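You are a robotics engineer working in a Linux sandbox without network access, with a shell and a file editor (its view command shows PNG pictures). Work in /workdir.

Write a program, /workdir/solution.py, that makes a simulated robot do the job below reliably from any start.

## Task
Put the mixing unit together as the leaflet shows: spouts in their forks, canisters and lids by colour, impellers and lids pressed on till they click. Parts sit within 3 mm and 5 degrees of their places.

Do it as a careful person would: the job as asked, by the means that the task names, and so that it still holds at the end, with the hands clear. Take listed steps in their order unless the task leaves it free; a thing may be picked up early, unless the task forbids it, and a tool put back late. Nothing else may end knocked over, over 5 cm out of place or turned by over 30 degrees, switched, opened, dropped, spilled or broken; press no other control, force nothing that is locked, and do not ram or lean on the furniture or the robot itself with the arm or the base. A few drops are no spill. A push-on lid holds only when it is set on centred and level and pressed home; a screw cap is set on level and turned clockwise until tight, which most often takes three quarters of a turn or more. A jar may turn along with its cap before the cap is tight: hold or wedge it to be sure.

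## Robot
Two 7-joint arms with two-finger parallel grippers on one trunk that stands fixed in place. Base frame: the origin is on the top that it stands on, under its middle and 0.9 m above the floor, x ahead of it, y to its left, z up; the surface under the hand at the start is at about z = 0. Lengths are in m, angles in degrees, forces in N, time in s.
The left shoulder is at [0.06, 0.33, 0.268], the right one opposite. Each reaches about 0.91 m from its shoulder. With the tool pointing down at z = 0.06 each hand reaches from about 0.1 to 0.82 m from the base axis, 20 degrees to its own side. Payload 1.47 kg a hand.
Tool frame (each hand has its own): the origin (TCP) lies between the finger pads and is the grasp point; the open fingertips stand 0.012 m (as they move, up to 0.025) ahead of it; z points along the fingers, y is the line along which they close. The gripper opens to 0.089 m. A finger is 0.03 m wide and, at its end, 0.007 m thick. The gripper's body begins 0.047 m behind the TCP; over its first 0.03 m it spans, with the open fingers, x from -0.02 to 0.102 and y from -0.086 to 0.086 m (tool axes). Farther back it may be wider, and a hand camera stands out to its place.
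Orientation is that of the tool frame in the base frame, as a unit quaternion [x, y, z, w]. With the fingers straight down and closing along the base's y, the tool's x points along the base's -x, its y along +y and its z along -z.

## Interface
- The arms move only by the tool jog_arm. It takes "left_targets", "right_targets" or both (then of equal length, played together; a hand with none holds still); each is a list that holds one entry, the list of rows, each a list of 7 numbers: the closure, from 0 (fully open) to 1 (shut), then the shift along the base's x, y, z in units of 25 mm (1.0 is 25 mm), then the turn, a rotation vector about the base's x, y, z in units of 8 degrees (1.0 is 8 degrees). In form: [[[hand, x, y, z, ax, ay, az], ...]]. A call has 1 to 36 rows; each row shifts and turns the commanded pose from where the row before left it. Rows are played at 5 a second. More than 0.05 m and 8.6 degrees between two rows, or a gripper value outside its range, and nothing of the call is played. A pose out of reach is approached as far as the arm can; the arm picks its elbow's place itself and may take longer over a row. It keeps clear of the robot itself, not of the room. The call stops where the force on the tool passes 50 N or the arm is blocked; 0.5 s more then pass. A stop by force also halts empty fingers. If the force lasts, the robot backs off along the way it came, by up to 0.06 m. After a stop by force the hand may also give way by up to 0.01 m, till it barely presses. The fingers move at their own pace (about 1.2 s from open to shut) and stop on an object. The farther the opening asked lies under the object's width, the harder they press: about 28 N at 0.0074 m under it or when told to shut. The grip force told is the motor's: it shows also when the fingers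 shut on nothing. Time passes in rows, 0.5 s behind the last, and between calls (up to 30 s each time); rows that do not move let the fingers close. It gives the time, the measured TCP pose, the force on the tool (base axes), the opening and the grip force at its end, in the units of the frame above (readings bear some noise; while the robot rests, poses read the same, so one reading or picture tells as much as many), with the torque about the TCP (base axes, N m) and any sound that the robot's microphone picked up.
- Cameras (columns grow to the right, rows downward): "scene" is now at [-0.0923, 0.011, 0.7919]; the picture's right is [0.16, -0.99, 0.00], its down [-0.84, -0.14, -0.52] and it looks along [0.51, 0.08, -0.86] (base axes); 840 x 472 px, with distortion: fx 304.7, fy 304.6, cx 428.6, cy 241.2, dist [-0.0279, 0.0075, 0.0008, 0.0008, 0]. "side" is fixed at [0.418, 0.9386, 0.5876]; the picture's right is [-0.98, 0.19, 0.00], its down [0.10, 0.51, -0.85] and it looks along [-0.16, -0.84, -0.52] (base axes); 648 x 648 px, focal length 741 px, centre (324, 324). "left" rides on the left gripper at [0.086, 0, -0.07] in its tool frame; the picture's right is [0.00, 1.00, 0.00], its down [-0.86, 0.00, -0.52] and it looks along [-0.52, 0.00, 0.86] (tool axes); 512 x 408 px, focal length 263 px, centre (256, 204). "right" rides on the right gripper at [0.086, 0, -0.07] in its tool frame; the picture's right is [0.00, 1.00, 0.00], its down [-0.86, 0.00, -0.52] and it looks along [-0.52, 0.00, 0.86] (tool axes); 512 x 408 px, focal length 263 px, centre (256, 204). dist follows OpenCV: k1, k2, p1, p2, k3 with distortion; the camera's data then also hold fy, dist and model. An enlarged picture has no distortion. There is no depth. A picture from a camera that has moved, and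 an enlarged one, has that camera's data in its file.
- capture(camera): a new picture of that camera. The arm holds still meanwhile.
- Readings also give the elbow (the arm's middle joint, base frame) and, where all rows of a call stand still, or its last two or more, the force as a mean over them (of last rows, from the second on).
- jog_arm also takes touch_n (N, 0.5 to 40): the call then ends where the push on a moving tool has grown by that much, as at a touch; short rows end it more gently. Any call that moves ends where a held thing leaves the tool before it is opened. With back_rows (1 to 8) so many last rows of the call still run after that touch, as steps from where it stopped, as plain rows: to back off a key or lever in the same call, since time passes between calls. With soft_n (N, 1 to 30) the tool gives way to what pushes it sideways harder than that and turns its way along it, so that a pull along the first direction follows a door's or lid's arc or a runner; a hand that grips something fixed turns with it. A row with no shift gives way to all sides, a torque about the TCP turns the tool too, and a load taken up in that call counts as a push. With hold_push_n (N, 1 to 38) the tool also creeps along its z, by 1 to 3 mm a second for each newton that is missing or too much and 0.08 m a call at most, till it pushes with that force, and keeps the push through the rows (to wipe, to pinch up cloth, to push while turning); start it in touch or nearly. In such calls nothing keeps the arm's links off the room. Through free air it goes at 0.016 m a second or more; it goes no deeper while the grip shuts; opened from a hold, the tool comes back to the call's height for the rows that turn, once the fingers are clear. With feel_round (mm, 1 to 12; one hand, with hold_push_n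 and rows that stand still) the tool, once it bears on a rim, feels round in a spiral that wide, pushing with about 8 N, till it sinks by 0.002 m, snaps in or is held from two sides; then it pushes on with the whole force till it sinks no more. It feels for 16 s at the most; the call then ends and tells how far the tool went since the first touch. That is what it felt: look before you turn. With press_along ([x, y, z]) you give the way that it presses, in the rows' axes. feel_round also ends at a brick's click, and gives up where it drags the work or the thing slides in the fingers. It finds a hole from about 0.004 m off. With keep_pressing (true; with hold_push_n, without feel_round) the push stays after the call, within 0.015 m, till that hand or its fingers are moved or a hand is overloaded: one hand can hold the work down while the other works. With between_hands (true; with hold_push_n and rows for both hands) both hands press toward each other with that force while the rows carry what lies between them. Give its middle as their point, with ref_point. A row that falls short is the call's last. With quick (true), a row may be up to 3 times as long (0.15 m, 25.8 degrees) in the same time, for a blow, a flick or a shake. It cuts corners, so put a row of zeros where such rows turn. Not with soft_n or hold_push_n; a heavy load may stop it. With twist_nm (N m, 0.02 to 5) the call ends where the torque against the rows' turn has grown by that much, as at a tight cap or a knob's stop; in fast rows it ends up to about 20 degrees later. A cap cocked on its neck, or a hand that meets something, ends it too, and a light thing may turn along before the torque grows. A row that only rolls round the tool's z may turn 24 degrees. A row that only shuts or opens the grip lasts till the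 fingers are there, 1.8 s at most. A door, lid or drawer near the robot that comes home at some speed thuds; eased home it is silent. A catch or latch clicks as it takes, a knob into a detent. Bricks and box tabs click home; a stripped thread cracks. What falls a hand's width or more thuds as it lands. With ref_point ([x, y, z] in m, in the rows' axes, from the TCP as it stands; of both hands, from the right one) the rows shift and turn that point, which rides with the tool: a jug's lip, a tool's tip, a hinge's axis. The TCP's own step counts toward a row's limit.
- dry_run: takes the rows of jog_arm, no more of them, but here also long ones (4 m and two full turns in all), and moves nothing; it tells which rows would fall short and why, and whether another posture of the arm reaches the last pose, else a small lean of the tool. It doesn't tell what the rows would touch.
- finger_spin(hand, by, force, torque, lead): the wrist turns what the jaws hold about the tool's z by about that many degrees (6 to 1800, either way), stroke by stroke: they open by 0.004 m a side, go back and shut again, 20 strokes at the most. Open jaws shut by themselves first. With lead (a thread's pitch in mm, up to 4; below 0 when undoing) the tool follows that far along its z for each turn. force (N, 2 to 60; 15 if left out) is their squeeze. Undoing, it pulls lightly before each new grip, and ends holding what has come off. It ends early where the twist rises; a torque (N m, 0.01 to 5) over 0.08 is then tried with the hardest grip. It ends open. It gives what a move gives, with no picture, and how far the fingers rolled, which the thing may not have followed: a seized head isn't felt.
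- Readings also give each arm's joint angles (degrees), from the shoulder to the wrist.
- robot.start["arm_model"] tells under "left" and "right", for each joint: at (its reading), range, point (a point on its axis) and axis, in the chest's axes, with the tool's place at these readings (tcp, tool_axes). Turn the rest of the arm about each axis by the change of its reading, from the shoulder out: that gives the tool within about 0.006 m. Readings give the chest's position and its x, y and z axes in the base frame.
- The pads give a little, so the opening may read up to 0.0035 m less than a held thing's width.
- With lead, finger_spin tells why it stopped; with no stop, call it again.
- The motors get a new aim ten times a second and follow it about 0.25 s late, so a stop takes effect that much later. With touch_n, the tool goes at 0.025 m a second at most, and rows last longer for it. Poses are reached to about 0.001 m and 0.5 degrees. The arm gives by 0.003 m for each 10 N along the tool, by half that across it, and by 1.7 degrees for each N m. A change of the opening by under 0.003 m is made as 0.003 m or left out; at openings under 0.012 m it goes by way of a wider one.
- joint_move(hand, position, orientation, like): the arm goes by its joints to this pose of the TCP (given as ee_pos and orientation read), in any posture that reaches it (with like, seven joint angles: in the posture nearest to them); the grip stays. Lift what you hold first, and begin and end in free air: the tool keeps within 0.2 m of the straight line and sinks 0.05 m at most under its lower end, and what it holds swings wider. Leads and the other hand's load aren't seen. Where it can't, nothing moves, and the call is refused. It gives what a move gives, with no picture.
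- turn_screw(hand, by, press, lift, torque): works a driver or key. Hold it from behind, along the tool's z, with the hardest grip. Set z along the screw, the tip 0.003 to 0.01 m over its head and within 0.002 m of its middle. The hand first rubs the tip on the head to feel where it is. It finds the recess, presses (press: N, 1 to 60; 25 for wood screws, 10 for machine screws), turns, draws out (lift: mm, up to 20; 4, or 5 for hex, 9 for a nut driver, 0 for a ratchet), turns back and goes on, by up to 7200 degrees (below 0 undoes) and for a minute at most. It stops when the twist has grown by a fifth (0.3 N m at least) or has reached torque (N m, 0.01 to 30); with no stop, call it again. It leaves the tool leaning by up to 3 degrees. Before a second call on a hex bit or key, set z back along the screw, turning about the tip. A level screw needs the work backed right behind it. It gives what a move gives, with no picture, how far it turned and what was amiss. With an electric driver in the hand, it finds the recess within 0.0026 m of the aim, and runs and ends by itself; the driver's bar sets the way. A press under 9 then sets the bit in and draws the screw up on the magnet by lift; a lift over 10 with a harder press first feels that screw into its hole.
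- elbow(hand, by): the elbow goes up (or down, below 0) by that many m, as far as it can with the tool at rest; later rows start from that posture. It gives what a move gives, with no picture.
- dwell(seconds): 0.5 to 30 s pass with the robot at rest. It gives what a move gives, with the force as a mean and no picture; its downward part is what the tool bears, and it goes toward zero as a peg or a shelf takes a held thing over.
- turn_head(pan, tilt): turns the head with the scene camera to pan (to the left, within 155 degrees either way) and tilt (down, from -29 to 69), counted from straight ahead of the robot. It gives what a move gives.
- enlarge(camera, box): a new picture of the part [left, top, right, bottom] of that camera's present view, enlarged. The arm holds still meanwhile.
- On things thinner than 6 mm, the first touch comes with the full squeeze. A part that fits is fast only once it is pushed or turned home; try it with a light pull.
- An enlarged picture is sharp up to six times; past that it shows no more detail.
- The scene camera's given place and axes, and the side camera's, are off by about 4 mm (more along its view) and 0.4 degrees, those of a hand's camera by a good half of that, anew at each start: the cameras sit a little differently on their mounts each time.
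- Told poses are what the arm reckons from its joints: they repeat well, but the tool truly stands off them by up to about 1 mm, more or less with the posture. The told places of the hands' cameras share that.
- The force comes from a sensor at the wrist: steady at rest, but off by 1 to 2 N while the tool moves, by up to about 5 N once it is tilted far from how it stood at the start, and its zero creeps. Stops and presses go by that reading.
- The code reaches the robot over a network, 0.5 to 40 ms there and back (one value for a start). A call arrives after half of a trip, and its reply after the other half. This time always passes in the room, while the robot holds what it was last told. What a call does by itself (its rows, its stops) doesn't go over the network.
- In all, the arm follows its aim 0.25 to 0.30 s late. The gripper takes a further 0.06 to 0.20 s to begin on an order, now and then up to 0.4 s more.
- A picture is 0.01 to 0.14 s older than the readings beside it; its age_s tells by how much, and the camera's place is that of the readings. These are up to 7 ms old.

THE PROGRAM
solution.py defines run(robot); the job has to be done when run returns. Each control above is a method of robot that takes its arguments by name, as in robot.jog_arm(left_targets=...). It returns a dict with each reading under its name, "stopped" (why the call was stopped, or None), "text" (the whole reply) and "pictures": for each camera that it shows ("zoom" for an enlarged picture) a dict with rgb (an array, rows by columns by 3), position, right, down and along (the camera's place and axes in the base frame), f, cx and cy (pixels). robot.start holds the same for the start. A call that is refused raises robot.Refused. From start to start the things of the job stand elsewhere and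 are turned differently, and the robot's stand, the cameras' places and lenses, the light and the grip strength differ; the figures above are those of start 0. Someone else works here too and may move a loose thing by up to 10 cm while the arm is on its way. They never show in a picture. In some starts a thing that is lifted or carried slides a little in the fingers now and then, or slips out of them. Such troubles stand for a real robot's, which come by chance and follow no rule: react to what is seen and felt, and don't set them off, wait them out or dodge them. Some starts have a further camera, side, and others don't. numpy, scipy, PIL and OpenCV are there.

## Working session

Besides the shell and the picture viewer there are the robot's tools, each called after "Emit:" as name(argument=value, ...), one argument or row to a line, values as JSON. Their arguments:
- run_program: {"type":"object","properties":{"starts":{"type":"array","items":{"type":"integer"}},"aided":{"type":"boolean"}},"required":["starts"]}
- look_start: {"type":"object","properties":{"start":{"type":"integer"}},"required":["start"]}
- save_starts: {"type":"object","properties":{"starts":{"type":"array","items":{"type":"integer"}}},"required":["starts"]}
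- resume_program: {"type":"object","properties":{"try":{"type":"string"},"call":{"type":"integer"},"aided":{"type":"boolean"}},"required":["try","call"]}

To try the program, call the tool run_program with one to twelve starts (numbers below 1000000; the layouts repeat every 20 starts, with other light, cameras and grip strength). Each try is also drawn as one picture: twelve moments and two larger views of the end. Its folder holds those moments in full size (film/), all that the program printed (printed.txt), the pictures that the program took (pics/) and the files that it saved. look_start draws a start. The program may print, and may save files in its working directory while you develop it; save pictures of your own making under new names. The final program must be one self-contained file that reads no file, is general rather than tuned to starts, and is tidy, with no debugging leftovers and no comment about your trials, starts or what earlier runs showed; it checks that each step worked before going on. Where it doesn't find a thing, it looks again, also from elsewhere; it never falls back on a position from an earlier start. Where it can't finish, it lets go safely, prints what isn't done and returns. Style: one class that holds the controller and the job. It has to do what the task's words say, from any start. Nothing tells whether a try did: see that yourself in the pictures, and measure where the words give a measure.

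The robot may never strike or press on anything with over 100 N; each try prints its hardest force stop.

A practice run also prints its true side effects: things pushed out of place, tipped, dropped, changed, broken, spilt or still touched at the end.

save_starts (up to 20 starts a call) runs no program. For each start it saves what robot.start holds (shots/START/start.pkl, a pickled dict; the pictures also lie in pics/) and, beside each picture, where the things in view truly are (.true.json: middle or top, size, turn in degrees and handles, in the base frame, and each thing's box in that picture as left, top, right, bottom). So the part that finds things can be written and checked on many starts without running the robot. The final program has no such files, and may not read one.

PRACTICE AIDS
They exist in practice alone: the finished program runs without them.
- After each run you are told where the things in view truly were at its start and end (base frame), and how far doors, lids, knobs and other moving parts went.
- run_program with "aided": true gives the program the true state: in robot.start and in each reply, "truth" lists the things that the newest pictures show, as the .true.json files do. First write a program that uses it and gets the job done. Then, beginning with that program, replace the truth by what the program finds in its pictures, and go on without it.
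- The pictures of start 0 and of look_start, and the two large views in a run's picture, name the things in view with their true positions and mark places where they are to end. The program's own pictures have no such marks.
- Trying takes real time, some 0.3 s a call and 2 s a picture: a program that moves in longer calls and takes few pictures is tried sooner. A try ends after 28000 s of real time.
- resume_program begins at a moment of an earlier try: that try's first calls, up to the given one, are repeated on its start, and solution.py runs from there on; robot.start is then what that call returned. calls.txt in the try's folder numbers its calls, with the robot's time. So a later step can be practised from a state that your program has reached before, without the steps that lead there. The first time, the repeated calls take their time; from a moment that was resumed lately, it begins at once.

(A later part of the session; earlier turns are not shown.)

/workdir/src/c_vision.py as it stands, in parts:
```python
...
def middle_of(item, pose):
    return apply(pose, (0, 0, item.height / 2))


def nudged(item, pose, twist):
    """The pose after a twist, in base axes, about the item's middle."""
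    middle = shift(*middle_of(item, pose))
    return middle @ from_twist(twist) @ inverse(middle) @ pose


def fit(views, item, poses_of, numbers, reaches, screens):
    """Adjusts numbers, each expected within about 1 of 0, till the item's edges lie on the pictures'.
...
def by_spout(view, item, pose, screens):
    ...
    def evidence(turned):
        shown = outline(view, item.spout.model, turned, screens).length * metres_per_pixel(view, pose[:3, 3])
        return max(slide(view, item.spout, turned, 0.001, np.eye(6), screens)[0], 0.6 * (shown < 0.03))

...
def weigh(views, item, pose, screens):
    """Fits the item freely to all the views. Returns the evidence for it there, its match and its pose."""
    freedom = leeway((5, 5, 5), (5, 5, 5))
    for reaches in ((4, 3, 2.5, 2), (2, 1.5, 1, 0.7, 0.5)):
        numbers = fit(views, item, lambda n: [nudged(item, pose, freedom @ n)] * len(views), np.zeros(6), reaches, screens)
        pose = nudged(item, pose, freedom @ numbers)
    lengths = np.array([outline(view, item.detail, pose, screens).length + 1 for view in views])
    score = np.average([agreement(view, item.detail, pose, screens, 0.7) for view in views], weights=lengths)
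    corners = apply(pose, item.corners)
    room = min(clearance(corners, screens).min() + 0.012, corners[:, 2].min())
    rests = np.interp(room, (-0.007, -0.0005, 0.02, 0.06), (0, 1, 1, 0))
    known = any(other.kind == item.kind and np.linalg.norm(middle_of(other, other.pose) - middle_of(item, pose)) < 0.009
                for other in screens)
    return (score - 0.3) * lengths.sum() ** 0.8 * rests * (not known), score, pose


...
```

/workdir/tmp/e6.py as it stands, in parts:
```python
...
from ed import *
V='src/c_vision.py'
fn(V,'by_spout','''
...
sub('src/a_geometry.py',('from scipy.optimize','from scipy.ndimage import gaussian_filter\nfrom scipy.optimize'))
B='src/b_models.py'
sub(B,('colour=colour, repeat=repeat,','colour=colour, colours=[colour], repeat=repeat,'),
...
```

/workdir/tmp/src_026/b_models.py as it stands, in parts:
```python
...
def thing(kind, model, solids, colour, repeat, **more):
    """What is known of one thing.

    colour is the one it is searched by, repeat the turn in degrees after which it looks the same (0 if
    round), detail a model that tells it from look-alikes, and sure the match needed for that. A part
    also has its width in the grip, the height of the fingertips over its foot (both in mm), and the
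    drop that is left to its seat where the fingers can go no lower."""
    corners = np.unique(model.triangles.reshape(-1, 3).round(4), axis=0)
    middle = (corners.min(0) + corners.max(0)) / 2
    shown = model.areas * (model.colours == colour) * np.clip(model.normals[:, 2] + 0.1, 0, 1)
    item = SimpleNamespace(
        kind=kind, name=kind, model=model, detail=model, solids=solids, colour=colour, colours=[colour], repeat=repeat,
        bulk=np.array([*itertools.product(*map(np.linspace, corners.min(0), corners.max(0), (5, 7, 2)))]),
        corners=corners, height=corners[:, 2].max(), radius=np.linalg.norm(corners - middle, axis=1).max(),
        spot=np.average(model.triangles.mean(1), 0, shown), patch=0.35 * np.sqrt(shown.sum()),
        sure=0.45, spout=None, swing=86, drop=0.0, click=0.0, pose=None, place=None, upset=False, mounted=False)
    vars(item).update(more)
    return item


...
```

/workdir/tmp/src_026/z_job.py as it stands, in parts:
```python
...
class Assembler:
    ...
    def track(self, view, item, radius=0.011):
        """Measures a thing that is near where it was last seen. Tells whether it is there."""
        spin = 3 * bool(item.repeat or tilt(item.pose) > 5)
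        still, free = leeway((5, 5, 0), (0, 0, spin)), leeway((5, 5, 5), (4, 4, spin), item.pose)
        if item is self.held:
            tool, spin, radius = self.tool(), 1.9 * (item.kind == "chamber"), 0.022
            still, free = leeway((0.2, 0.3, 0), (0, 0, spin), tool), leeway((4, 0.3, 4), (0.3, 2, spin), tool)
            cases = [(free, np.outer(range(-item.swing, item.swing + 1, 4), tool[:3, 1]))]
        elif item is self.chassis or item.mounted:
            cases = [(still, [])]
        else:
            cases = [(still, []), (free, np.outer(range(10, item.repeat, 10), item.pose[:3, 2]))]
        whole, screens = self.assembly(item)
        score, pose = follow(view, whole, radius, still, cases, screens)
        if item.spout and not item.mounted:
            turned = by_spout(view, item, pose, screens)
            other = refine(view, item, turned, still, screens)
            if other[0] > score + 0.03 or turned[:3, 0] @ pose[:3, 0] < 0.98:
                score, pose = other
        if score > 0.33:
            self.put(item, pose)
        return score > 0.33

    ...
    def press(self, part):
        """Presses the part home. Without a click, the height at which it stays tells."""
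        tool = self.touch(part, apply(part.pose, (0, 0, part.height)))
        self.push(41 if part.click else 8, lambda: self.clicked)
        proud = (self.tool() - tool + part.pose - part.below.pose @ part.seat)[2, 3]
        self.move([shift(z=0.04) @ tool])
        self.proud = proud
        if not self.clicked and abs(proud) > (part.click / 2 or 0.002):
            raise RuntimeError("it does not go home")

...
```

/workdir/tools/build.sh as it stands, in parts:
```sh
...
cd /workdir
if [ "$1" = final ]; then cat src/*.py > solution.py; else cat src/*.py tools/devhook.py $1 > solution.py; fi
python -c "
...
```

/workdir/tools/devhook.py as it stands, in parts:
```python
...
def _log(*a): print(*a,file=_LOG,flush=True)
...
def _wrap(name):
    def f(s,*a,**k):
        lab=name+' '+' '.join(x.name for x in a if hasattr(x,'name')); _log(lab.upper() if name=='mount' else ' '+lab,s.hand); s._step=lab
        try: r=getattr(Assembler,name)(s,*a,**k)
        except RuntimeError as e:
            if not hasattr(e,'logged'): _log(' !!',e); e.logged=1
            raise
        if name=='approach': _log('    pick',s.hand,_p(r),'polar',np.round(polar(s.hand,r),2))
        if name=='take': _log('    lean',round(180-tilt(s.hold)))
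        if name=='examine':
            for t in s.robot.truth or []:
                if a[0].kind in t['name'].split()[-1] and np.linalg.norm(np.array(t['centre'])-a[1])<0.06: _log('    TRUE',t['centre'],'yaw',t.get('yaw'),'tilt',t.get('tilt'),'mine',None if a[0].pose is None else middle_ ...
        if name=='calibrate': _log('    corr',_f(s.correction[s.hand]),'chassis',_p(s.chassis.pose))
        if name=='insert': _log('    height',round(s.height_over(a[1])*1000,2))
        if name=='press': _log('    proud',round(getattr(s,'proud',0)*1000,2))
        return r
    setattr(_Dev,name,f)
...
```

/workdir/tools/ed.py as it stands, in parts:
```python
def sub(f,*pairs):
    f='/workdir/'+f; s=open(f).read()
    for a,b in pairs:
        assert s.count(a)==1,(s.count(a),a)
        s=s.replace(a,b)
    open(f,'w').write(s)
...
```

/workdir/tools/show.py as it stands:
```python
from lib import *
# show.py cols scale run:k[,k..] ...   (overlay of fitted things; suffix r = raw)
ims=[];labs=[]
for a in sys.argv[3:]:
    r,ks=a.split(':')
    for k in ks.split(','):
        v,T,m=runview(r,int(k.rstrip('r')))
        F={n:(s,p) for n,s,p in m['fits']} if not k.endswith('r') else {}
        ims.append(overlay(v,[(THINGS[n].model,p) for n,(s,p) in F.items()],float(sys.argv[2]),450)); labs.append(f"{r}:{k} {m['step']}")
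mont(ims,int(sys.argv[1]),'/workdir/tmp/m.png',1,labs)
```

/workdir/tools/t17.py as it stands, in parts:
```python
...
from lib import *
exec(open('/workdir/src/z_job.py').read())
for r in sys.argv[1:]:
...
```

```bash
cd /workdir/tools && python - <<'E'
from ed import *
sub('src/c_vision.py',
("0.6 * (shown < 0.03))","1.1 * (shown < 0.03))"),
('''    """Fits the item freely to all the views. Returns the evidence for it there, its match and its pose."""
''','''    """Fits the item freely to all the views. Returns the evidence for it there, its match and its pose.

    There is no evidence for a pose in mid-air, inside something else, or where its twin is known to be."""
'''),
('''        numbers = fit(views, item, lambda n: [nudged(item, pose, freedom @ n)] * len(views), np.zeros(6), reaches, screens)
''','''        numbers = fit(views, item, lambda n: [nudged(item, pose, freedom @ n)] * len(views),
                      np.zeros(6), reaches, screens)
'''),
('''    known = any(other.kind == item.kind and np.linalg.norm(middle_of(other, other.pose) - middle_of(item, pose)) < 0.009
                for other in screens)
''','''    known = any(np.linalg.norm(middle_of(twin, twin.pose) - middle_of(item, pose)) < 0.009
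                for twin in screens if twin.kind == item.kind)
'''))
sub('src/z_job.py',
("            if other[0] > score + 0.03 or turned[:3, 0] @ pose[:3, 0] < 0.98:\n",
 "            if other[0] > score + 0.03 or (turned[:3, 0] @ pose[:3, 0] < 0.98 and item is not self.held):\n"),
("        self.proud = proud\n",""))
sub('src/b_models.py',
('''    colour is the one it is searched by, repeat the turn in degrees after which it looks the same (0 if
    round), detail a model that tells it from look-alikes, and sure the match needed for that. A part
    also has its width in the grip, the height of the fingertips over its foot (both in mm), and the
    drop that is left to its seat where the fingers can go no lower."""
''','''    colour, colours: what it is searched by when upright, and when lying anyhow
    repeat: the turn in degrees after which it looks the same, 0 if it is round
    detail, sure: a model that tells it from look-alikes, and the match needed for that
    spout: a model of its spout alone, by which its heading is told
    width, tips, waist: its width in the grip, and the heights of the fingertips and of its bulk (mm)
    swing: how many degrees it may turn between the pads
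    drop, click: how far over its seat the fingers may leave it, and how far it is pressed home
    place, upset: where it was seen last, and whether it may have fallen over"""
'''),
('''        kind=kind, name=kind, model=model, detail=model, solids=solids, colour=colour, colours=[colour], repeat=repeat,
        bulk''','''        kind=kind, name=kind, model=model, detail=model, solids=solids, colour=colour, colours=[colour],
        bulk'''),
('''        sure=0.45, spout=None, swing=86, drop=0.0, click=0.0, pose=None, place=None, upset=False, mounted=False)
''','''        repeat=repeat, sure=0.45, spout=None, swing=86, drop=0.0, click=0.0,
        pose=None, place=None, upset=False, mounted=False)
'''))
sub('tools/devhook.py',("        if name=='press': _log('    proud',round(getattr(s,'proud',0)*1000,2))\n",""))
E
cd ..; awk 'length>116{print FILENAME": "FNR": "length}' src/*.py; tools/build.sh
```

```text
src/b_models.py: 79: 117
src/c_vision.py: 358: 117
src/c_vision.py: 424: 117
src/z_job.py: 340: 117
built
```

Emit:
run_program(
  starts=[80,81,82,85,88,89,91,93,94,96,98,99],
)

```text
start 80: the program ran to its end; ended at 115 s after 66 calls; force stops 0; side effects: none; picture: runs/027_start80/film.png
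truly, at the start (base frame, m): mixer chassis middle [0.222, 0.113, 0.063], turned 101.0 degrees; mixer drip pan middle [0.195, 0.36, 0.014], turned -90.0 degrees; blue whipper chamber middle [0.204, -0.08, 0.025], turned -90.0 degrees; white mixer funnel middle [0.293, -0.075, 0.023], turned -90.0 degrees; black steam cover middle [0.38, -0.075, 0.012], turned -90.0 degrees; green tea canister middle [0.306, 0.367, 0.039], turned 82.0 degrees; blue whipper chamber middle [0.204, -0.165, 0.025], turned -90.0 degrees; white mixer funnel middle [0.293, -0.162, 0.023], turned -90.0 degrees; black steam cover middle [0.38, -0.162, 0.012], turned -90.0 degrees; brown coffee canister middle [0.331, 0.293, 0.039], turned -90.0 degrees; red impeller middle [0.212, -0.255, 0.015], turned -45.0 degrees; green canister lid middle [0.36, -0.25, 0.012], turned -90.0 degrees; red impeller middle [0.265, -0.247, 0.015], turned -90.0 degrees; brown canister lid middle [0.317, 0.456, 0.012], turned 77.0 degrees; samosa middle [0.52, 0.165, 0.032], turned 90.0 degrees; mixing unit leaflet middle [0.555, -0.18, 0.133], turned -90.0 degrees
truly, at the end (base frame, m): mixer chassis middle [0.222, 0.113, 0.063], turned 101.0 degrees; mixer drip pan middle [0.195, 0.36, 0.014], turned -90.0 degrees; blue whipper chamber middle [0.204, -0.08, 0.025], turned -90.0 degrees; white mixer funnel middle [0.293, -0.075, 0.023], turned -90.0 degrees; black steam cover middle [0.38, -0.075, 0.012], turned -90.0 degrees; green tea canister middle [0.306, 0.367, 0.039], turned 82.0 degrees; blue whipper chamber middle [0.204, -0.165, 0.025], turned -90.0 degrees; white mixer funnel middle [0.293, -0.162, 0.023], turned -90.0 degrees; black steam cover middle [0.38, -0.162, 0.012], turned -90.0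 degrees; brown coffee canister middle [0.331, 0.293, 0.039], turned -90.0 degrees; red impeller middle [0.212, -0.255, 0.015], turned -45.0 degrees; green canister lid middle [0.36, -0.25, 0.012], turned -90.0 degrees; red impeller middle [0.265, -0.247, 0.015], turned -90.0 degrees; brown canister lid middle [0.317, 0.456, 0.012], turned 77.0 degrees; chai jug middle [0.25, 0.691, 0.05], turned 90.0 degrees; sugar cube middle [0.243, 0.836, 0.01], turned 90.0 degrees
survey: the chassis and the trays are not to be seen
survey: the chassis and the trays are not to be seen
survey: the chassis and the trays are not to be seen
survey: the chassis and the trays are not to be seen
survey: the chassis and the trays are not to be seen
survey: the chassis and the trays are not to be seen
survey: the chassis and the trays are not to be seen
survey: the chassis and the trays are not to be seen
Not mounted: pan, tea impeller, coffee impeller, tea chamber, coffee chamber, tea funnel, coffee funnel, tea cover, coffee cover, tea canister, coffee canister, tea lid, coffee lid

start 81: the program ran to its end; ended at 588 s after 387 calls; force stops 0; side effects: none; picture: runs/027_start81/film.png
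truly, at the start (base frame, m): mixer chassis middle [0.32, 0.06, 0.063], turned -90.0 degrees; mixer drip pan middle [0.245, 0.31, 0.014], turned -90.0 degrees; blue whipper chamber middle [0.254, -0.13, 0.025], turned -90.0 degrees; white mixer funnel middle [0.343, -0.125, 0.023], turned -90.0 degrees; black steam cover middle [0.429, -0.112, 0.012], turned -27.0 degrees; green tea canister middle [0.381, 0.33, 0.039], turned -90.0 degrees; blue whipper chamber middle [0.231, -0.196, 0.025], turned 85.0 degrees; white mixer funnel middle [0.334, -0.22, 0.023], turned -2.0 degrees; black steam cover middle [0.43, -0.212, 0.012], turned -90.0 degrees; brown coffee canister middle [0.381, 0.243, 0.039], turned -90.0 degrees; red impeller middle [0.199, -0.3, 0.015], turned -113.0 degrees; green canister lid middle [0.41, -0.3, 0.012], turned -90.0 degrees; red impeller middle [0.319, -0.312, 0.015], turned 11.0 degrees; brown canister lid middle [0.366, 0.423, 0.012], turned 117.0 degrees; yellow draining tray middle [0.33, -0.21, 0.006], turned -90.0 degrees; mixing unit leaflet middle [0.605, -0.23, 0.133], turned -90.0 degrees
truly, at the end (base frame, m): mixer chassis middle [0.32, 0.06, 0.063], turned -90.0 degrees; mixer drip pan middle [0.232, 0.059, 0.018], turned 90.0 degrees; blue whipper chamber middle [0.281, 0.11, 0.061], turned -90.0 degrees; white mixer funnel middle [0.303, 0.01, 0.093], turned 90.0 degrees; black steam cover middle [0.304, 0.01, 0.114], turned 3.0 degrees; green tea canister middle [0.36, 0.11, 0.151], turned -90.0 degrees; blue whipper chamber middle [0.282, 0.01, 0.061], turned -90.0 degrees; white mixer funnel middle [0.301, 0.109, 0.093], turned -179.0 degrees; black steam cover middle [0.302, 0.109, 0.114], turned 90.0 degrees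; brown coffee canister middle [0.36, 0.01, 0.151], turned -90.0 degrees; red impeller middle [0.302, 0.11, 0.059], turned 70.0 degrees; green canister lid middle [0.385, 0.11, 0.188], turned 90.0 degrees; red impeller middle [0.302, 0.01, 0.059], turned -169.0 degrees; brown canister lid middle [0.385, 0.01, 0.188], turned -91.0 degrees; chai jug middle [0.3, 0.641, 0.05], turned 90.0 degrees; sugar cube middle [0.293, 0.786, 0.01], turned 90.0 degrees

start 82: the program ran to its end; ended at 654 s after 401 calls; force stops 0; side effects: none; picture: runs/027_start82/film.png
truly, at the start (base frame, m): mixer chassis middle [0.271, 0.038, 0.063], turned -91.0 degrees; mixer drip pan middle [0.26, 0.402, 0.014], turned 180.0 degrees; blue whipper chamber middle [0.254, -0.13, 0.025], turned -90.0 degrees; white mixer funnel middle [0.343, -0.125, 0.023], turned -90.0 degrees; black steam cover middle [0.43, -0.125, 0.012], turned -90.0 degrees; green tea canister middle [0.312, 0.329, 0.039], turned 88.0 degrees; blue whipper chamber middle [0.211, -0.207, 0.025], turned -94.0 degrees; white mixer funnel middle [0.343, -0.212, 0.023], turned -90.0 degrees; black steam cover middle [0.443, -0.216, 0.012], turned 147.0 degrees; brown coffee canister middle [0.381, 0.243, 0.039], turned -90.0 degrees; red impeller middle [0.261, -0.309, 0.015], turned 134.0 degrees; green canister lid middle [0.41, -0.3, 0.012], turned -90.0 degrees; red impeller middle [0.331, -0.282, 0.015], turned -26.0 degrees; brown canister lid middle [0.405, 0.417, 0.012], turned -90.0 degrees; yellow draining tray middle [0.33, -0.21, 0.006], turned -90.0 degrees; mixing unit leaflet middle [0.605, -0.23, 0.133], turned -90.0 degrees
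truly, at the end (base frame, m): mixer chassis middle [0.271, 0.038, 0.063], turned -91.0 degrees; mixer drip pan middle [0.182, 0.039, 0.018], turned 89.0 degrees; blue whipper chamber middle [0.232, 0.089, 0.061], turned -90.0 degrees; white mixer funnel middle [0.253, -0.011, 0.093], turned 139.0 degrees; black steam cover middle [0.253, 0.089, 0.114], turned 90.0 degrees; green tea canister middle [0.312, 0.087, 0.151], turned -91.0 degrees; blue whipper chamber middle [0.232, -0.011, 0.061], turned -91.0 degrees; white mixer funnel middle [0.253, 0.089, 0.093], turned 60.0 degrees; black steam cover middle [0.253, -0.01, 0.114], turned -63.0 degrees; brown coffee canister middle [0.31, -0.013, 0.151], turned -91.0 degrees; red impeller middle [0.254, 0.088, 0.059], turned 65.0 degrees; green canister lid middle [0.336, 0.087, 0.188], turned 89.0 degrees; red impeller middle [0.252, -0.012, 0.059], turned 154.0 degrees; brown canister lid middle [0.334, -0.013, 0.188], turned 89.0 degrees; chai jug middle [0.3, 0.641, 0.05], turned 90.0 degrees; sugar cube middle [0.293, 0.786, 0.01], turned 90.0 degrees
tea chamber: something is in the fingers' way

start 85: the program ran to its end; ended at 671 s after 412 calls; force stops 0; side effects: none; picture: runs/027_start85/film.png
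truly, at the start (base frame, m): mixer chassis middle [0.27, 0.11, 0.063], turned -90.0 degrees; mixer drip pan middle [0.195, 0.36, 0.014], turned -90.0 degrees; blue whipper chamber middle [0.204, -0.08, 0.025], turned -90.0 degrees; white mixer funnel middle [0.293, -0.075, 0.023], turned -90.0 degrees; black steam cover middle [0.38, -0.075, 0.012], turned -90.0 degrees; green tea canister middle [0.331, 0.38, 0.039], turned -90.0 degrees; blue whipper chamber middle [0.204, -0.165, 0.025], turned -90.0 degrees; white mixer funnel middle [0.293, -0.162, 0.023], turned -90.0 degrees; black steam cover middle [0.38, -0.162, 0.012], turned -90.0 degrees; brown coffee canister middle [0.331, 0.293, 0.039], turned -90.0 degrees; red impeller middle [0.174, -0.254, 0.015], turned -145.0 degrees; green canister lid middle [0.36, -0.25, 0.012], turned -90.0 degrees; red impeller middle [0.265, -0.247, 0.015], turned -90.0 degrees; brown canister lid middle [0.355, 0.467, 0.012], turned -90.0 degrees; mixing unit leaflet middle [0.555, -0.18, 0.133], turned -90.0 degrees; yellow draining tray middle [0.28, -0.16, 0.006], turned -90.0 degrees
truly, at the end (base frame, m): mixer chassis middle [0.27, 0.11, 0.063], turned -90.0 degrees; mixer drip pan middle [0.183, 0.11, 0.018], turned 90.0 degrees; blue whipper chamber middle [0.231, 0.059, 0.061], turned -90.0 degrees; white mixer funnel middle [0.252, 0.059, 0.093], turned 70.0 degrees; black steam cover middle [0.251, 0.161, 0.114], turned 80.0 degrees; green tea canister middle [0.31, 0.16, 0.151], turned -90.0 degrees; blue whipper chamber middle [0.231, 0.16, 0.061], turned -90.0 degrees; white mixer funnel middle [0.251, 0.161, 0.093], turned 100.0 degrees; black steam cover middle [0.252, 0.059, 0.114], turned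 26.0 degrees; brown coffee canister middle [0.309, 0.059, 0.151], turned -90.0 degrees; red impeller middle [0.252, 0.06, 0.059], turned 135.0 degrees; green canister lid middle [0.335, 0.16, 0.188], turned 90.0 degrees; red impeller middle [0.252, 0.16, 0.059], turned 176.0 degrees; brown canister lid middle [0.333, 0.059, 0.188], turned 90.0 degrees; chai jug middle [0.25, 0.691, 0.05], turned 90.0 degrees; sugar cube middle [0.243, 0.836, 0.01], turned 90.0 degrees
coffee cover: something is in the fingers' way
tea canister: the arm fell short

start 88: the program ran to its end; ended at 607 s after 388 calls; force stops 0; side effects: none; picture: runs/027_start88/film.png
truly, at the start (base frame, m): mixer chassis middle [0.32, 0.16, 0.063], turned -90.0 degrees; mixer drip pan middle [0.245, 0.41, 0.014], turned -90.0 degrees; blue whipper chamber middle [0.244, -0.009, 0.025], turned -125.0 degrees; white mixer funnel middle [0.355, -0.013, 0.023], turned 105.0 degrees; black steam cover middle [0.43, -0.025, 0.012], turned -90.0 degrees; green tea canister middle [0.381, 0.43, 0.039], turned -90.0 degrees; blue whipper chamber middle [0.254, -0.115, 0.025], turned -90.0 degrees; white mixer funnel middle [0.343, -0.112, 0.023], turned -90.0 degrees; black steam cover middle [0.43, -0.112, 0.012], turned -90.0 degrees; brown coffee canister middle [0.381, 0.343, 0.039], turned -90.0 degrees; red impeller middle [0.239, -0.175, 0.015], turned -45.0 degrees; green canister lid middle [0.41, -0.2, 0.012], turned -90.0 degrees; red impeller middle [0.315, -0.197, 0.015], turned -90.0 degrees; brown canister lid middle [0.405, 0.517, 0.012], turned -90.0 degrees; yellow draining tray middle [0.33, -0.11, 0.006], turned -90.0 degrees; mixing unit leaflet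 middle [0.605, -0.13, 0.133], turned -90.0 degrees
truly, at the end (base frame, m): mixer chassis middle [0.32, 0.16, 0.063], turned -90.0 degrees; mixer drip pan middle [0.232, 0.16, 0.018], turned -90.0 degrees; blue whipper chamber middle [0.281, 0.111, 0.061], turned -90.0 degrees; white mixer funnel middle [0.302, 0.111, 0.093], turned -114.0 degrees; black steam cover middle [0.303, 0.111, 0.114], turned 72.0 degrees; green tea canister middle [0.359, 0.21, 0.151], turned -90.0 degrees; blue whipper chamber middle [0.281, 0.21, 0.061], turned -90.0 degrees; white mixer funnel middle [0.302, 0.21, 0.093], turned 20.0 degrees; black steam cover middle [0.302, 0.21, 0.114], turned 90.0 degrees; brown coffee canister middle [0.36, 0.11, 0.151], turned -90.0 degrees; red impeller middle [0.302, 0.11, 0.059], turned 136.0 degrees; green canister lid middle [0.383, 0.21, 0.188], turned 90.0 degrees; red impeller middle [0.302, 0.21, 0.059], turned 90.0 degrees; brown canister lid middle [0.385, 0.11, 0.188], turned 90.0 degrees; chai jug middle [0.3, 0.741, 0.05], turned 90.0 degrees; sugar bowl middle [0.28, 0.9, 0.019], turned 90.0 degrees

start 89: the program ran to its end; ended at 3731 s after 1196 calls; force stops 0; side effects: none; picture: runs/027_start89/film.png
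truly, at the start (base frame, m): mixer chassis middle [0.372, 0.109, 0.063], turned 178.0 degrees; mixer drip pan middle [0.245, 0.36, 0.014], turned -90.0 degrees; blue whipper chamber middle [0.254, -0.08, 0.025], turned -90.0 degrees; white mixer funnel middle [0.343, -0.075, 0.023], turned -90.0 degrees; black steam cover middle [0.43, -0.075, 0.012], turned -90.0 degrees; green tea canister middle [0.381, 0.38, 0.039], turned -90.0 degrees; blue whipper chamber middle [0.254, -0.165, 0.025], turned -90.0 degrees; white mixer funnel middle [0.343, -0.162, 0.023], turned -90.0 degrees; black steam cover middle [0.427, -0.144, 0.012], turned -91.0 degrees; brown coffee canister middle [0.381, 0.293, 0.039], turned -90.0 degrees; red impeller middle [0.204, -0.255, 0.015], turned 107.0 degrees; green canister lid middle [0.41, -0.25, 0.012], turned -90.0 degrees; red impeller middle [0.253, -0.229, 0.015], turned 179.0 degrees; brown canister lid middle [0.366, 0.465, 0.012], turned -59.0 degrees; yellow draining tray middle [0.33, -0.16, 0.006], turned -90.0 degrees; mixing unit leaflet middle [0.605, -0.18, 0.133], turned -90.0 degrees
truly, at the end (base frame, m): mixer chassis middle [0.372, 0.109, 0.063], turned 178.0 degrees; mixer drip pan middle [0.376, 0.198, 0.018], turned -2.0 degrees; blue whipper chamber middle [0.423, 0.145, 0.061], turned 178.0 degrees; white mixer funnel middle [0.343, -0.075, 0.023], turned -90.0 degrees; black steam cover middle [0.43, -0.075, 0.012], turned -90.0 degrees; green tea canister middle [0.381, 0.38, 0.039], turned -90.0 degrees; blue whipper chamber middle [0.254, -0.165, 0.025], turned -90.0 degrees; white mixer funnel middle [0.343, -0.162, 0.023], turned -90.0 degrees; black steam cover middle [0.427, -0.144, 0.012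], turned -91.0 degrees; brown coffee canister middle [0.381, 0.293, 0.039], turned -90.0 degrees; red impeller middle [0.323, 0.129, 0.059], turned -164.0 degrees; green canister lid middle [0.41, -0.25, 0.012], turned -90.0 degrees; red impeller middle [0.423, 0.125, 0.059], turned -95.0 degrees; brown canister lid middle [0.366, 0.465, 0.012], turned -59.0 degrees; chai jug middle [0.3, 0.691, 0.05], turned 90.0 degrees; sugar bowl middle [0.28, 0.85, 0.019], turned 90.0 degrees
coffee chamber: it is not to be seen
coffee chamber: it is not to be seen
coffee chamber: it is not to be seen
coffee chamber: it is not to be seen
coffee chamber: it is not to be seen
coffee chamber: it is not to be seen
coffee chamber: it is not to be seen
coffee chamber: it is not to be seen
Not mounted: coffee chamber, tea funnel, coffee funnel, tea cover, coffee cover, tea canister, coffee canister, tea lid, coffee lid

start 91: the program ran to its end; ended at 1152 s after 618 calls; force stops 0; side effects: none; picture: runs/027_start91/film.png
truly, at the start (base frame, m): mixer chassis middle [0.32, 0.06, 0.063], turned -90.0 degrees; mixer drip pan middle [0.245, 0.31, 0.014], turned -90.0 degrees; blue whipper chamber middle [0.217, -0.127, 0.025], turned 9.0 degrees; white mixer funnel middle [0.343, -0.125, 0.023], turned -90.0 degrees; black steam cover middle [0.43, -0.125, 0.012], turned -90.0 degrees; green tea canister middle [0.381, 0.33, 0.039], turned -90.0 degrees; blue whipper chamber middle [0.254, -0.215, 0.025], turned -90.0 degrees; white mixer funnel middle [0.343, -0.212, 0.023], turned -90.0 degrees; black steam cover middle [0.43, -0.212, 0.012], turned -90.0 degrees; brown coffee canister middle [0.381, 0.243, 0.039], turned -90.0 degrees; red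 impeller middle [0.23, -0.289, 0.015], turned 54.0 degrees; green canister lid middle [0.41, -0.3, 0.012], turned -90.0 degrees; red impeller middle [0.299, -0.284, 0.015], turned -152.0 degrees; brown canister lid middle [0.405, 0.417, 0.012], turned -90.0 degrees; yellow draining tray middle [0.33, -0.21, 0.006], turned -90.0 degrees; samosa middle [0.57, 0.115, 0.032], turned 90.0 degrees
truly, at the end (base frame, m): mixer chassis middle [0.32, 0.06, 0.063], turned -90.0 degrees; mixer drip pan middle [0.232, 0.061, 0.018], turned 90.0 degrees; blue whipper chamber middle [0.282, 0.01, 0.061], turned -89.0 degrees; white mixer funnel middle [0.302, 0.111, 0.093], turned 90.0 degrees; black steam cover middle [0.303, 0.112, 0.114], turned 90.0 degrees; green tea canister middle [0.36, 0.11, 0.151], turned -90.0 degrees; blue whipper chamber middle [0.281, 0.111, 0.061], turned -90.0 degrees; white mixer funnel middle [0.303, 0.01, 0.093], turned 21.0 degrees; black steam cover middle [0.303, 0.01, 0.114], turned 91.0 degrees; brown coffee canister middle [0.359, 0.01, 0.151], turned -89.0 degrees; red impeller middle [0.302, 0.01, 0.059], turned -134.0 degrees; green canister lid middle [0.422, 0.058, 0.143], turned 63.0 degrees; red impeller middle [0.302, 0.11, 0.059], turned 25.0 degrees; brown canister lid middle [0.405, 0.417, 0.012], turned -90.0 degrees; chai jug middle [0.3, 0.641, 0.05], turned 90.0 degrees; sugar bowl middle [0.28, 0.8, 0.019], turned 90.0 degrees
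coffee canister: it slipped out of the fingers
tea lid: it slipped out of the fingers
tea lid: something is in the fingers' way
tea lid: something is in the fingers' way
tea lid: something is in the fingers' way
tea lid: something is in the fingers' way
tea lid: something is in the fingers' way
tea lid: something is in the fingers' way
tea lid: something is in the fingers' way
Not mounted: tea lid, coffee lid

start 93: the program ran to its end; ended at 728 s after 463 calls; force stops 0; side effects: none; picture: runs/027_start93/film.png
truly, at the start (base frame, m): mixer chassis middle [0.27, 0.06, 0.063], turned -90.0 degrees; mixer drip pan middle [0.166, 0.308, 0.014], turned 87.0 degrees; blue whipper chamber middle [0.176, -0.107, 0.025], turned -114.0 degrees; white mixer funnel middle [0.293, -0.125, 0.023], turned -90.0 degrees; black steam cover middle [0.38, -0.125, 0.012], turned -90.0 degrees; green tea canister middle [0.331, 0.33, 0.039], turned -90.0 degrees; blue whipper chamber middle [0.204, -0.215, 0.025], turned -90.0 degrees; white mixer funnel middle [0.293, -0.212, 0.023], turned -90.0 degrees; black steam cover middle [0.38, -0.212, 0.012], turned -90.0 degrees; brown coffee canister middle [0.331, 0.243, 0.039], turned -90.0 degrees; red impeller middle [0.152, -0.297, 0.015], turned -61.0 degrees; green canister lid middle [0.36, -0.3, 0.012], turned -90.0 degrees; red impeller middle [0.24, -0.292, 0.015], turned 165.0 degrees; brown canister lid middle [0.277, 0.417, 0.012], turned -51.0 degrees; samosa middle [0.52, 0.115, 0.032], turned 90.0 degrees; snack plate middle [0.55, 0.115, 0.011], turned -180.0 degrees
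truly, at the end (base frame, m): mixer chassis middle [0.27, 0.06, 0.063], turned -90.0 degrees; mixer drip pan middle [0.183, 0.061, 0.018], turned 90.0 degrees; blue whipper chamber middle [0.231, 0.011, 0.061], turned -91.0 degrees; white mixer funnel middle [0.251, 0.011, 0.093], turned -31.0 degrees; black steam cover middle [0.253, 0.11, 0.114], turned 20.0 degrees; green tea canister middle [0.311, 0.11, 0.151], turned -90.0 degrees; blue whipper chamber middle [0.232, 0.111, 0.061], turned -90.0 degrees; white mixer funnel middle [0.253, 0.11, 0.093], turned 90.0 degrees; black steam cover middle [0.252, 0.012, 0.114], turned 90.0 degrees; brown coffee canister middle [0.31, 0.01, 0.151], turned -91.0 degrees; red impeller middle [0.252, 0.01, 0.059], turned 31.0 degrees; green canister lid middle [0.335, 0.11, 0.188], turned 90.0 degrees; red impeller middle [0.252, 0.11, 0.059], turned -55.0 degrees; brown canister lid middle [0.335, 0.01, 0.188], turned 89.0 degrees; chai jug middle [0.25, 0.641, 0.05], turned 90.0 degrees; sugar cube middle [0.243, 0.786, 0.01], turned 90.0 degrees
pan: it slipped out of the fingers

start 94: the program ran to its end; ended at 686 s after 424 calls; force stops 0; side effects: none; picture: runs/027_start94/film.png
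truly, at the start (base frame, m): mixer chassis middle [0.32, 0.06, 0.063], turned -90.0 degrees; mixer drip pan middle [0.245, 0.31, 0.014], turned -90.0 degrees; blue whipper chamber middle [0.208, -0.111, 0.025], turned -137.0 degrees; white mixer funnel middle [0.353, -0.121, 0.023], turned 81.0 degrees; black steam cover middle [0.439, -0.108, 0.012], turned -173.0 degrees; green tea canister middle [0.381, 0.33, 0.039], turned -90.0 degrees; blue whipper chamber middle [0.208, -0.223, 0.025], turned -174.0 degrees; white mixer funnel middle [0.343, -0.212, 0.023], turned -90.0 degrees; black steam cover middle [0.43, -0.212, 0.012], turned -90.0 degrees; brown coffee canister middle [0.366, 0.229, 0.039], turned -87.0 degrees; red impeller middle [0.221, -0.313, 0.015], turned 84.0 degrees; green canister lid middle [0.41, -0.3, 0.012], turned -90.0 degrees; red impeller middle [0.315, -0.297, 0.015], turned -90.0 degrees; brown canister lid middle [0.405, 0.417, 0.012], turned -90.0 degrees; mixing unit leaflet middle [0.605, -0.23, 0.133], turned -90.0 degrees; yellow draining tray middle [0.33, -0.21, 0.006], turned -90.0 degrees
truly, at the end (base frame, m): mixer chassis middle [0.32, 0.06, 0.063], turned -90.0 degrees; mixer drip pan middle [0.232, 0.06, 0.018], turned 90.0 degrees; blue whipper chamber middle [0.281, 0.011, 0.061], turned -90.0 degrees; white mixer funnel middle [0.302, 0.011, 0.093], turned -129.0 degrees; black steam cover middle [0.304, 0.111, 0.114], turned -43.0 degrees; green tea canister middle [0.359, 0.11, 0.151], turned -90.0 degrees; blue whipper chamber middle [0.282, 0.11, 0.061], turned -90.0 degrees; white mixer funnel middle [0.304, 0.11, 0.093], turned 15.0 degrees; black steam cover middle [0.302, 0.011, 0.114], turned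 90.0 degrees; brown coffee canister middle [0.36, 0.01, 0.151], turned -90.0 degrees; red impeller middle [0.302, 0.01, 0.059], turned -110.0 degrees; green canister lid middle [0.383, 0.111, 0.188], turned 91.0 degrees; red impeller middle [0.302, 0.11, 0.059], turned 79.0 degrees; brown canister lid middle [0.384, 0.01, 0.188], turned 90.0 degrees; chai jug middle [0.3, 0.641, 0.05], turned 90.0 degrees; sugar cube middle [0.293, 0.786, 0.01], turned 90.0 degrees
coffee lid: it slipped out of the fingers

start 96: the program ran to its end; ended at 629 s after 385 calls; force stops 0; side effects: none; picture: runs/027_start96/film.png
truly, at the start (base frame, m): mixer chassis middle [0.27, 0.16, 0.063], turned -90.0 degrees; mixer drip pan middle [0.184, 0.432, 0.014], turned -90.0 degrees; blue whipper chamber middle [0.204, -0.03, 0.025], turned -90.0 degrees; white mixer funnel middle [0.293, -0.025, 0.023], turned -90.0 degrees; black steam cover middle [0.38, -0.025, 0.012], turned -90.0 degrees; green tea canister middle [0.33, 0.43, 0.039], turned -90.0 degrees; blue whipper chamber middle [0.204, -0.115, 0.025], turned -90.0 degrees; white mixer funnel middle [0.293, -0.112, 0.023], turned -90.0 degrees; black steam cover middle [0.38, -0.112, 0.012], turned -90.0 degrees; brown coffee canister middle [0.331, 0.343, 0.039], turned -90.0 degrees; red impeller middle [0.19, -0.197, 0.015], turned -90.0 degrees; green canister lid middle [0.36, -0.2, 0.012], turned -90.0 degrees; red impeller middle [0.265, -0.197, 0.015], turned -90.0 degrees; brown canister lid middle [0.355, 0.517, 0.012], turned -90.0 degrees; mixing unit leaflet middle [0.555, -0.13, 0.133], turned -90.0 degrees; yellow draining tray middle [0.28, -0.11, 0.006], turned -90.0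 degrees
truly, at the end (base frame, m): mixer chassis middle [0.27, 0.16, 0.063], turned -90.0 degrees; mixer drip pan middle [0.183, 0.16, 0.018], turned 90.0 degrees; blue whipper chamber middle [0.231, 0.21, 0.061], turned -90.0 degrees; white mixer funnel middle [0.251, 0.111, 0.093], turned 71.0 degrees; black steam cover middle [0.251, 0.111, 0.114], turned 80.0 degrees; green tea canister middle [0.309, 0.211, 0.151], turned -90.0 degrees; blue whipper chamber middle [0.231, 0.11, 0.061], turned -90.0 degrees; white mixer funnel middle [0.251, 0.209, 0.093], turned 100.0 degrees; black steam cover middle [0.251, 0.209, 0.114], turned 100.0 degrees; brown coffee canister middle [0.31, 0.11, 0.151], turned -90.0 degrees; red impeller middle [0.252, 0.11, 0.059], turned 100.0 degrees; green canister lid middle [0.333, 0.211, 0.188], turned 90.0 degrees; red impeller middle [0.252, 0.21, 0.059], turned 110.0 degrees; brown canister lid middle [0.335, 0.11, 0.188], turned 90.0 degrees; chai jug middle [0.25, 0.741, 0.05], turned 90.0 degrees; chai glass middle [0.476, 0.676, 0.048], turned 90.0 degrees

start 98: the program ran to its end; ended at 769 s after 456 calls; force stops 0; side effects: none; picture: runs/027_start98/film.png
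truly, at the start (base frame, m): mixer chassis middle [0.27, 0.11, 0.063], turned -90.0 degrees; mixer drip pan middle [0.195, 0.36, 0.014], turned -90.0 degrees; blue whipper chamber middle [0.204, -0.08, 0.025], turned -90.0 degrees; white mixer funnel middle [0.293, -0.075, 0.023], turned -90.0 degrees; black steam cover middle [0.38, -0.075, 0.012], turned -90.0 degrees; green tea canister middle [0.331, 0.38, 0.039], turned -90.0 degrees; blue whipper chamber middle [0.204, -0.165, 0.025], turned -90.0 degrees; white mixer funnel middle [0.301, -0.148, 0.023], turned 173.0 degrees; black steam cover middle [0.396, -0.157, 0.012], turned 122.0 degrees; brown coffee canister middle [0.356, 0.297, 0.039], turned 92.0 degrees; red impeller middle [0.172, -0.248, 0.015], turned -75.0 degrees; green canister lid middle [0.36, -0.25, 0.012], turned -90.0 degrees; red impeller middle [0.25, -0.262, 0.015], turned -53.0 degrees; brown canister lid middle [0.355, 0.467, 0.012], turned -90.0 degrees; mixing unit leaflet middle [0.555, -0.18, 0.133], turned -90.0 degrees; samosa middle [0.52, 0.165, 0.032], turned 90.0 degrees
truly, at the end (base frame, m): mixer chassis middle [0.27, 0.11, 0.063], turned -90.0 degrees; mixer drip pan middle [0.183, 0.11, 0.018], turned 90.0 degrees; blue whipper chamber middle [0.231, 0.059, 0.061], turned -90.0 degrees; white mixer funnel middle [0.252, 0.06, 0.093], turned 71.0 degrees; black steam cover middle [0.251, 0.159, 0.114], turned 59.0 degrees; green tea canister middle [0.309, 0.16, 0.151], turned -90.0 degrees; blue whipper chamber middle [0.231, 0.159, 0.061], turned -90.0 degrees; white mixer funnel middle [0.251, 0.159, 0.093], turned 63.0 degrees; black steam cover middle [0.252, 0.06, 0.114], turned -53.0 degrees; brown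 coffee canister middle [0.309, 0.06, 0.151], turned -90.0 degrees; red impeller middle [0.252, 0.06, 0.059], turned 106.0 degrees; green canister lid middle [0.334, 0.16, 0.188], turned 90.0 degrees; red impeller middle [0.252, 0.16, 0.059], turned 97.0 degrees; brown canister lid middle [0.334, 0.06, 0.188], turned 90.0 degrees; chai jug middle [0.25, 0.691, 0.05], turned 90.0 degrees; sugar cube middle [0.243, 0.836, 0.01], turned 90.0 degrees
tea impeller: the arm fell short
coffee canister: it slipped out of the fingers

start 99: the program ran to its end; ended at 980 s after 559 calls; force stops 0; side effects: none; picture: runs/027_start99/film.png
truly, at the start (base frame, m): mixer chassis middle [0.27, 0.06, 0.063], turned -90.0 degrees; mixer drip pan middle [0.185, 0.377, 0.014], turned -97.0 degrees; blue whipper chamber middle [0.194, -0.118, 0.025], turned -36.0 degrees; white mixer funnel middle [0.293, -0.125, 0.023], turned -90.0 degrees; black steam cover middle [0.393, -0.122, 0.012], turned 173.0 degrees; green tea canister middle [0.331, 0.33, 0.039], turned -90.0 degrees; blue whipper chamber middle [0.204, -0.215, 0.025], turned -90.0 degrees; white mixer funnel middle [0.293, -0.212, 0.023], turned -90.0 degrees; black steam cover middle [0.384, -0.229, 0.012], turned 84.0 degrees; brown coffee canister middle [0.331, 0.243, 0.039], turned -90.0 degrees; red impeller middle [0.15, -0.273, 0.015], turned 136.0 degrees; green canister lid middle [0.36, -0.3, 0.012], turned -90.0 degrees; red impeller middle [0.232, -0.306, 0.015], turned -66.0 degrees; brown canister lid middle [0.316, 0.431, 0.012], turned 81.0 degrees; mixing unit leaflet middle [0.555, -0.23, 0.133], turned -90.0 degrees; samosa middle [0.52, 0.115, 0.032], turned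 90.0 degrees
truly, at the end (base frame, m): mixer chassis middle [0.255, 0.064, 0.063], turned -90.0 degrees; mixer drip pan middle [0.166, 0.063, 0.018], turned -90.0 degrees; blue whipper chamber middle [0.216, 0.013, 0.061], turned -90.0 degrees; white mixer funnel middle [0.237, 0.013, 0.093], turned -30.0 degrees; black steam cover middle [0.238, 0.013, 0.114], turned -37.0 degrees; green tea canister middle [0.295, 0.113, 0.151], turned -90.0 degrees; blue whipper chamber middle [0.216, 0.113, 0.061], turned -90.0 degrees; white mixer funnel middle [0.237, 0.112, 0.093], turned 20.0 degrees; black steam cover middle [0.238, 0.112, 0.114], turned -166.0 degrees; brown coffee canister middle [0.295, 0.014, 0.151], turned -90.0 degrees; red impeller middle [0.237, 0.014, 0.059], turned -71.0 degrees; green canister lid middle [0.449, -0.071, 0.019], turned 1.0 degrees; red impeller middle [0.237, 0.114, 0.059], turned 104.0 degrees; brown canister lid middle [0.316, 0.431, 0.012], turned 81.0 degrees; chai jug middle [0.25, 0.641, 0.05], turned 90.0 degrees; sugar bowl middle [0.23, 0.8, 0.019], turned 90.0 degrees
tea lid: it slipped out of the fingers
tea lid: no hand could take it where it lay
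tea lid: no hand could take it where it lay
tea lid: no hand could take it where it lay
tea lid: no hand could take it where it lay
tea lid: no hand could take it where it lay
tea lid: no hand could take it where it lay
tea lid: no hand could take it where it lay
Not mounted: tea lid, coffee lid
```

```bash
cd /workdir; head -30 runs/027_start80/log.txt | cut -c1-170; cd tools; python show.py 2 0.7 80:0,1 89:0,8
```

```text
 overview  None
  #1 t5.5 jog_arm left_targets=24 [249.4, 659.2, 299.1] F [0.0, 0.1, 0.1] g 0.0888 J [0, -32, -48, 123, -23, 80, -59]  
  #2 t10.9 jog_arm right_targets=24 [249.4, -658.9, 300.6] F [-0.1, 0.0, 0.0] g 0.0888 J [4, -34, -50, 123, -25, 81, -57]  
  #3 t12.1 turn_head pan=0 tilt=56 [249.5, -658.8, 300.4] F [-0.1, 0.0, 0.0] g 0.0888 J [4, -34, -50, 123, -25, 81, -57]  
  #4 pic 0 scene f574
    disc leaflet 0.27 (662.5,-184.2,0.0 h-0.2 t0.0) 1.1s
    disc chassis 0.59 (226.2,106.8,0.0 h10.4 t0.0) 1.4s
  #5 t15.8 turn_head pan=20 tilt=62 [249.5, -658.8, 300.4] F [-0.2, -0.1, 0.0] g 0.0888 J [4, -34, -50, 123, -25, 81, -57]  
  #6 pic 1 scene f574
  #7 t18.6 turn_head pan=-20 tilt=62 [249.5, -658.8, 300.4] F [-0.1, -0.1, -0.1] g 0.0888 J [4, -34, -50, 123, -25, 81, -57]  
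  #8 pic 2 scene f574
  #9 t21.2 turn_head pan=0 tilt=45 [249.5, -658.8, 300.4] F [-0.1, 0.0, 0.0] g 0.0888 J [4, -34, -50, 123, -25, 81, -57]  
  #10 pic 3 scene f574
    disc leaflet 0.40 (570.8,-187.3,0.0 h179.4 t0.0) 2.5s
 !! the chassis and the trays are not to be seen
 recover  right
 overview  right
  #11 t24.8 turn_head pan=0 tilt=56 [249.5, -658.8, 300.4] F [-0.2, 0.0, 0.0] g 0.0888 J [4, -34, -50, 123, -25, 81, -57]  
  #12 pic 4 scene f574
    disc leaflet 0.33 (570.4,-187.8,0.0 h179.4 t0.0) 1.3s
    disc chassis 0.58 (226.3,106.7,0.0 h10.4 t0.0) 1.5s
  #13 t29.0 turn_head pan=20 tilt=62 [249.5, -658.8, 300.4] F [-0.2, 0.1, 0.0] g 0.0888 J [4, -34, -50, 123, -25, 81, -57]  
  #14 pic 5 scene f574
  #15 t31.9 turn_head pan=-20 tilt=62 [249.5, -658.8, 300.4] F [-0.3, 0.0, 0.0] g 0.0888 J [4, -34, -50, 123, -25, 81, -57]  
  #16 pic 6 scene f574
  #17 t34.5 turn_head pan=0 tilt=45 [249.5, -658.8, 300.4] F [-0.2, 0.0, 0.0] g 0.0888 J [4, -34, -50, 123, -25, 81, -57]  
  #18 pic 7 scene f574
    disc leaflet 0.39 (570.8,-187.3,0.0 h179.4 t0.0) 2.6s
 !! the chassis and the trays are not to be seen
 recover  right
```

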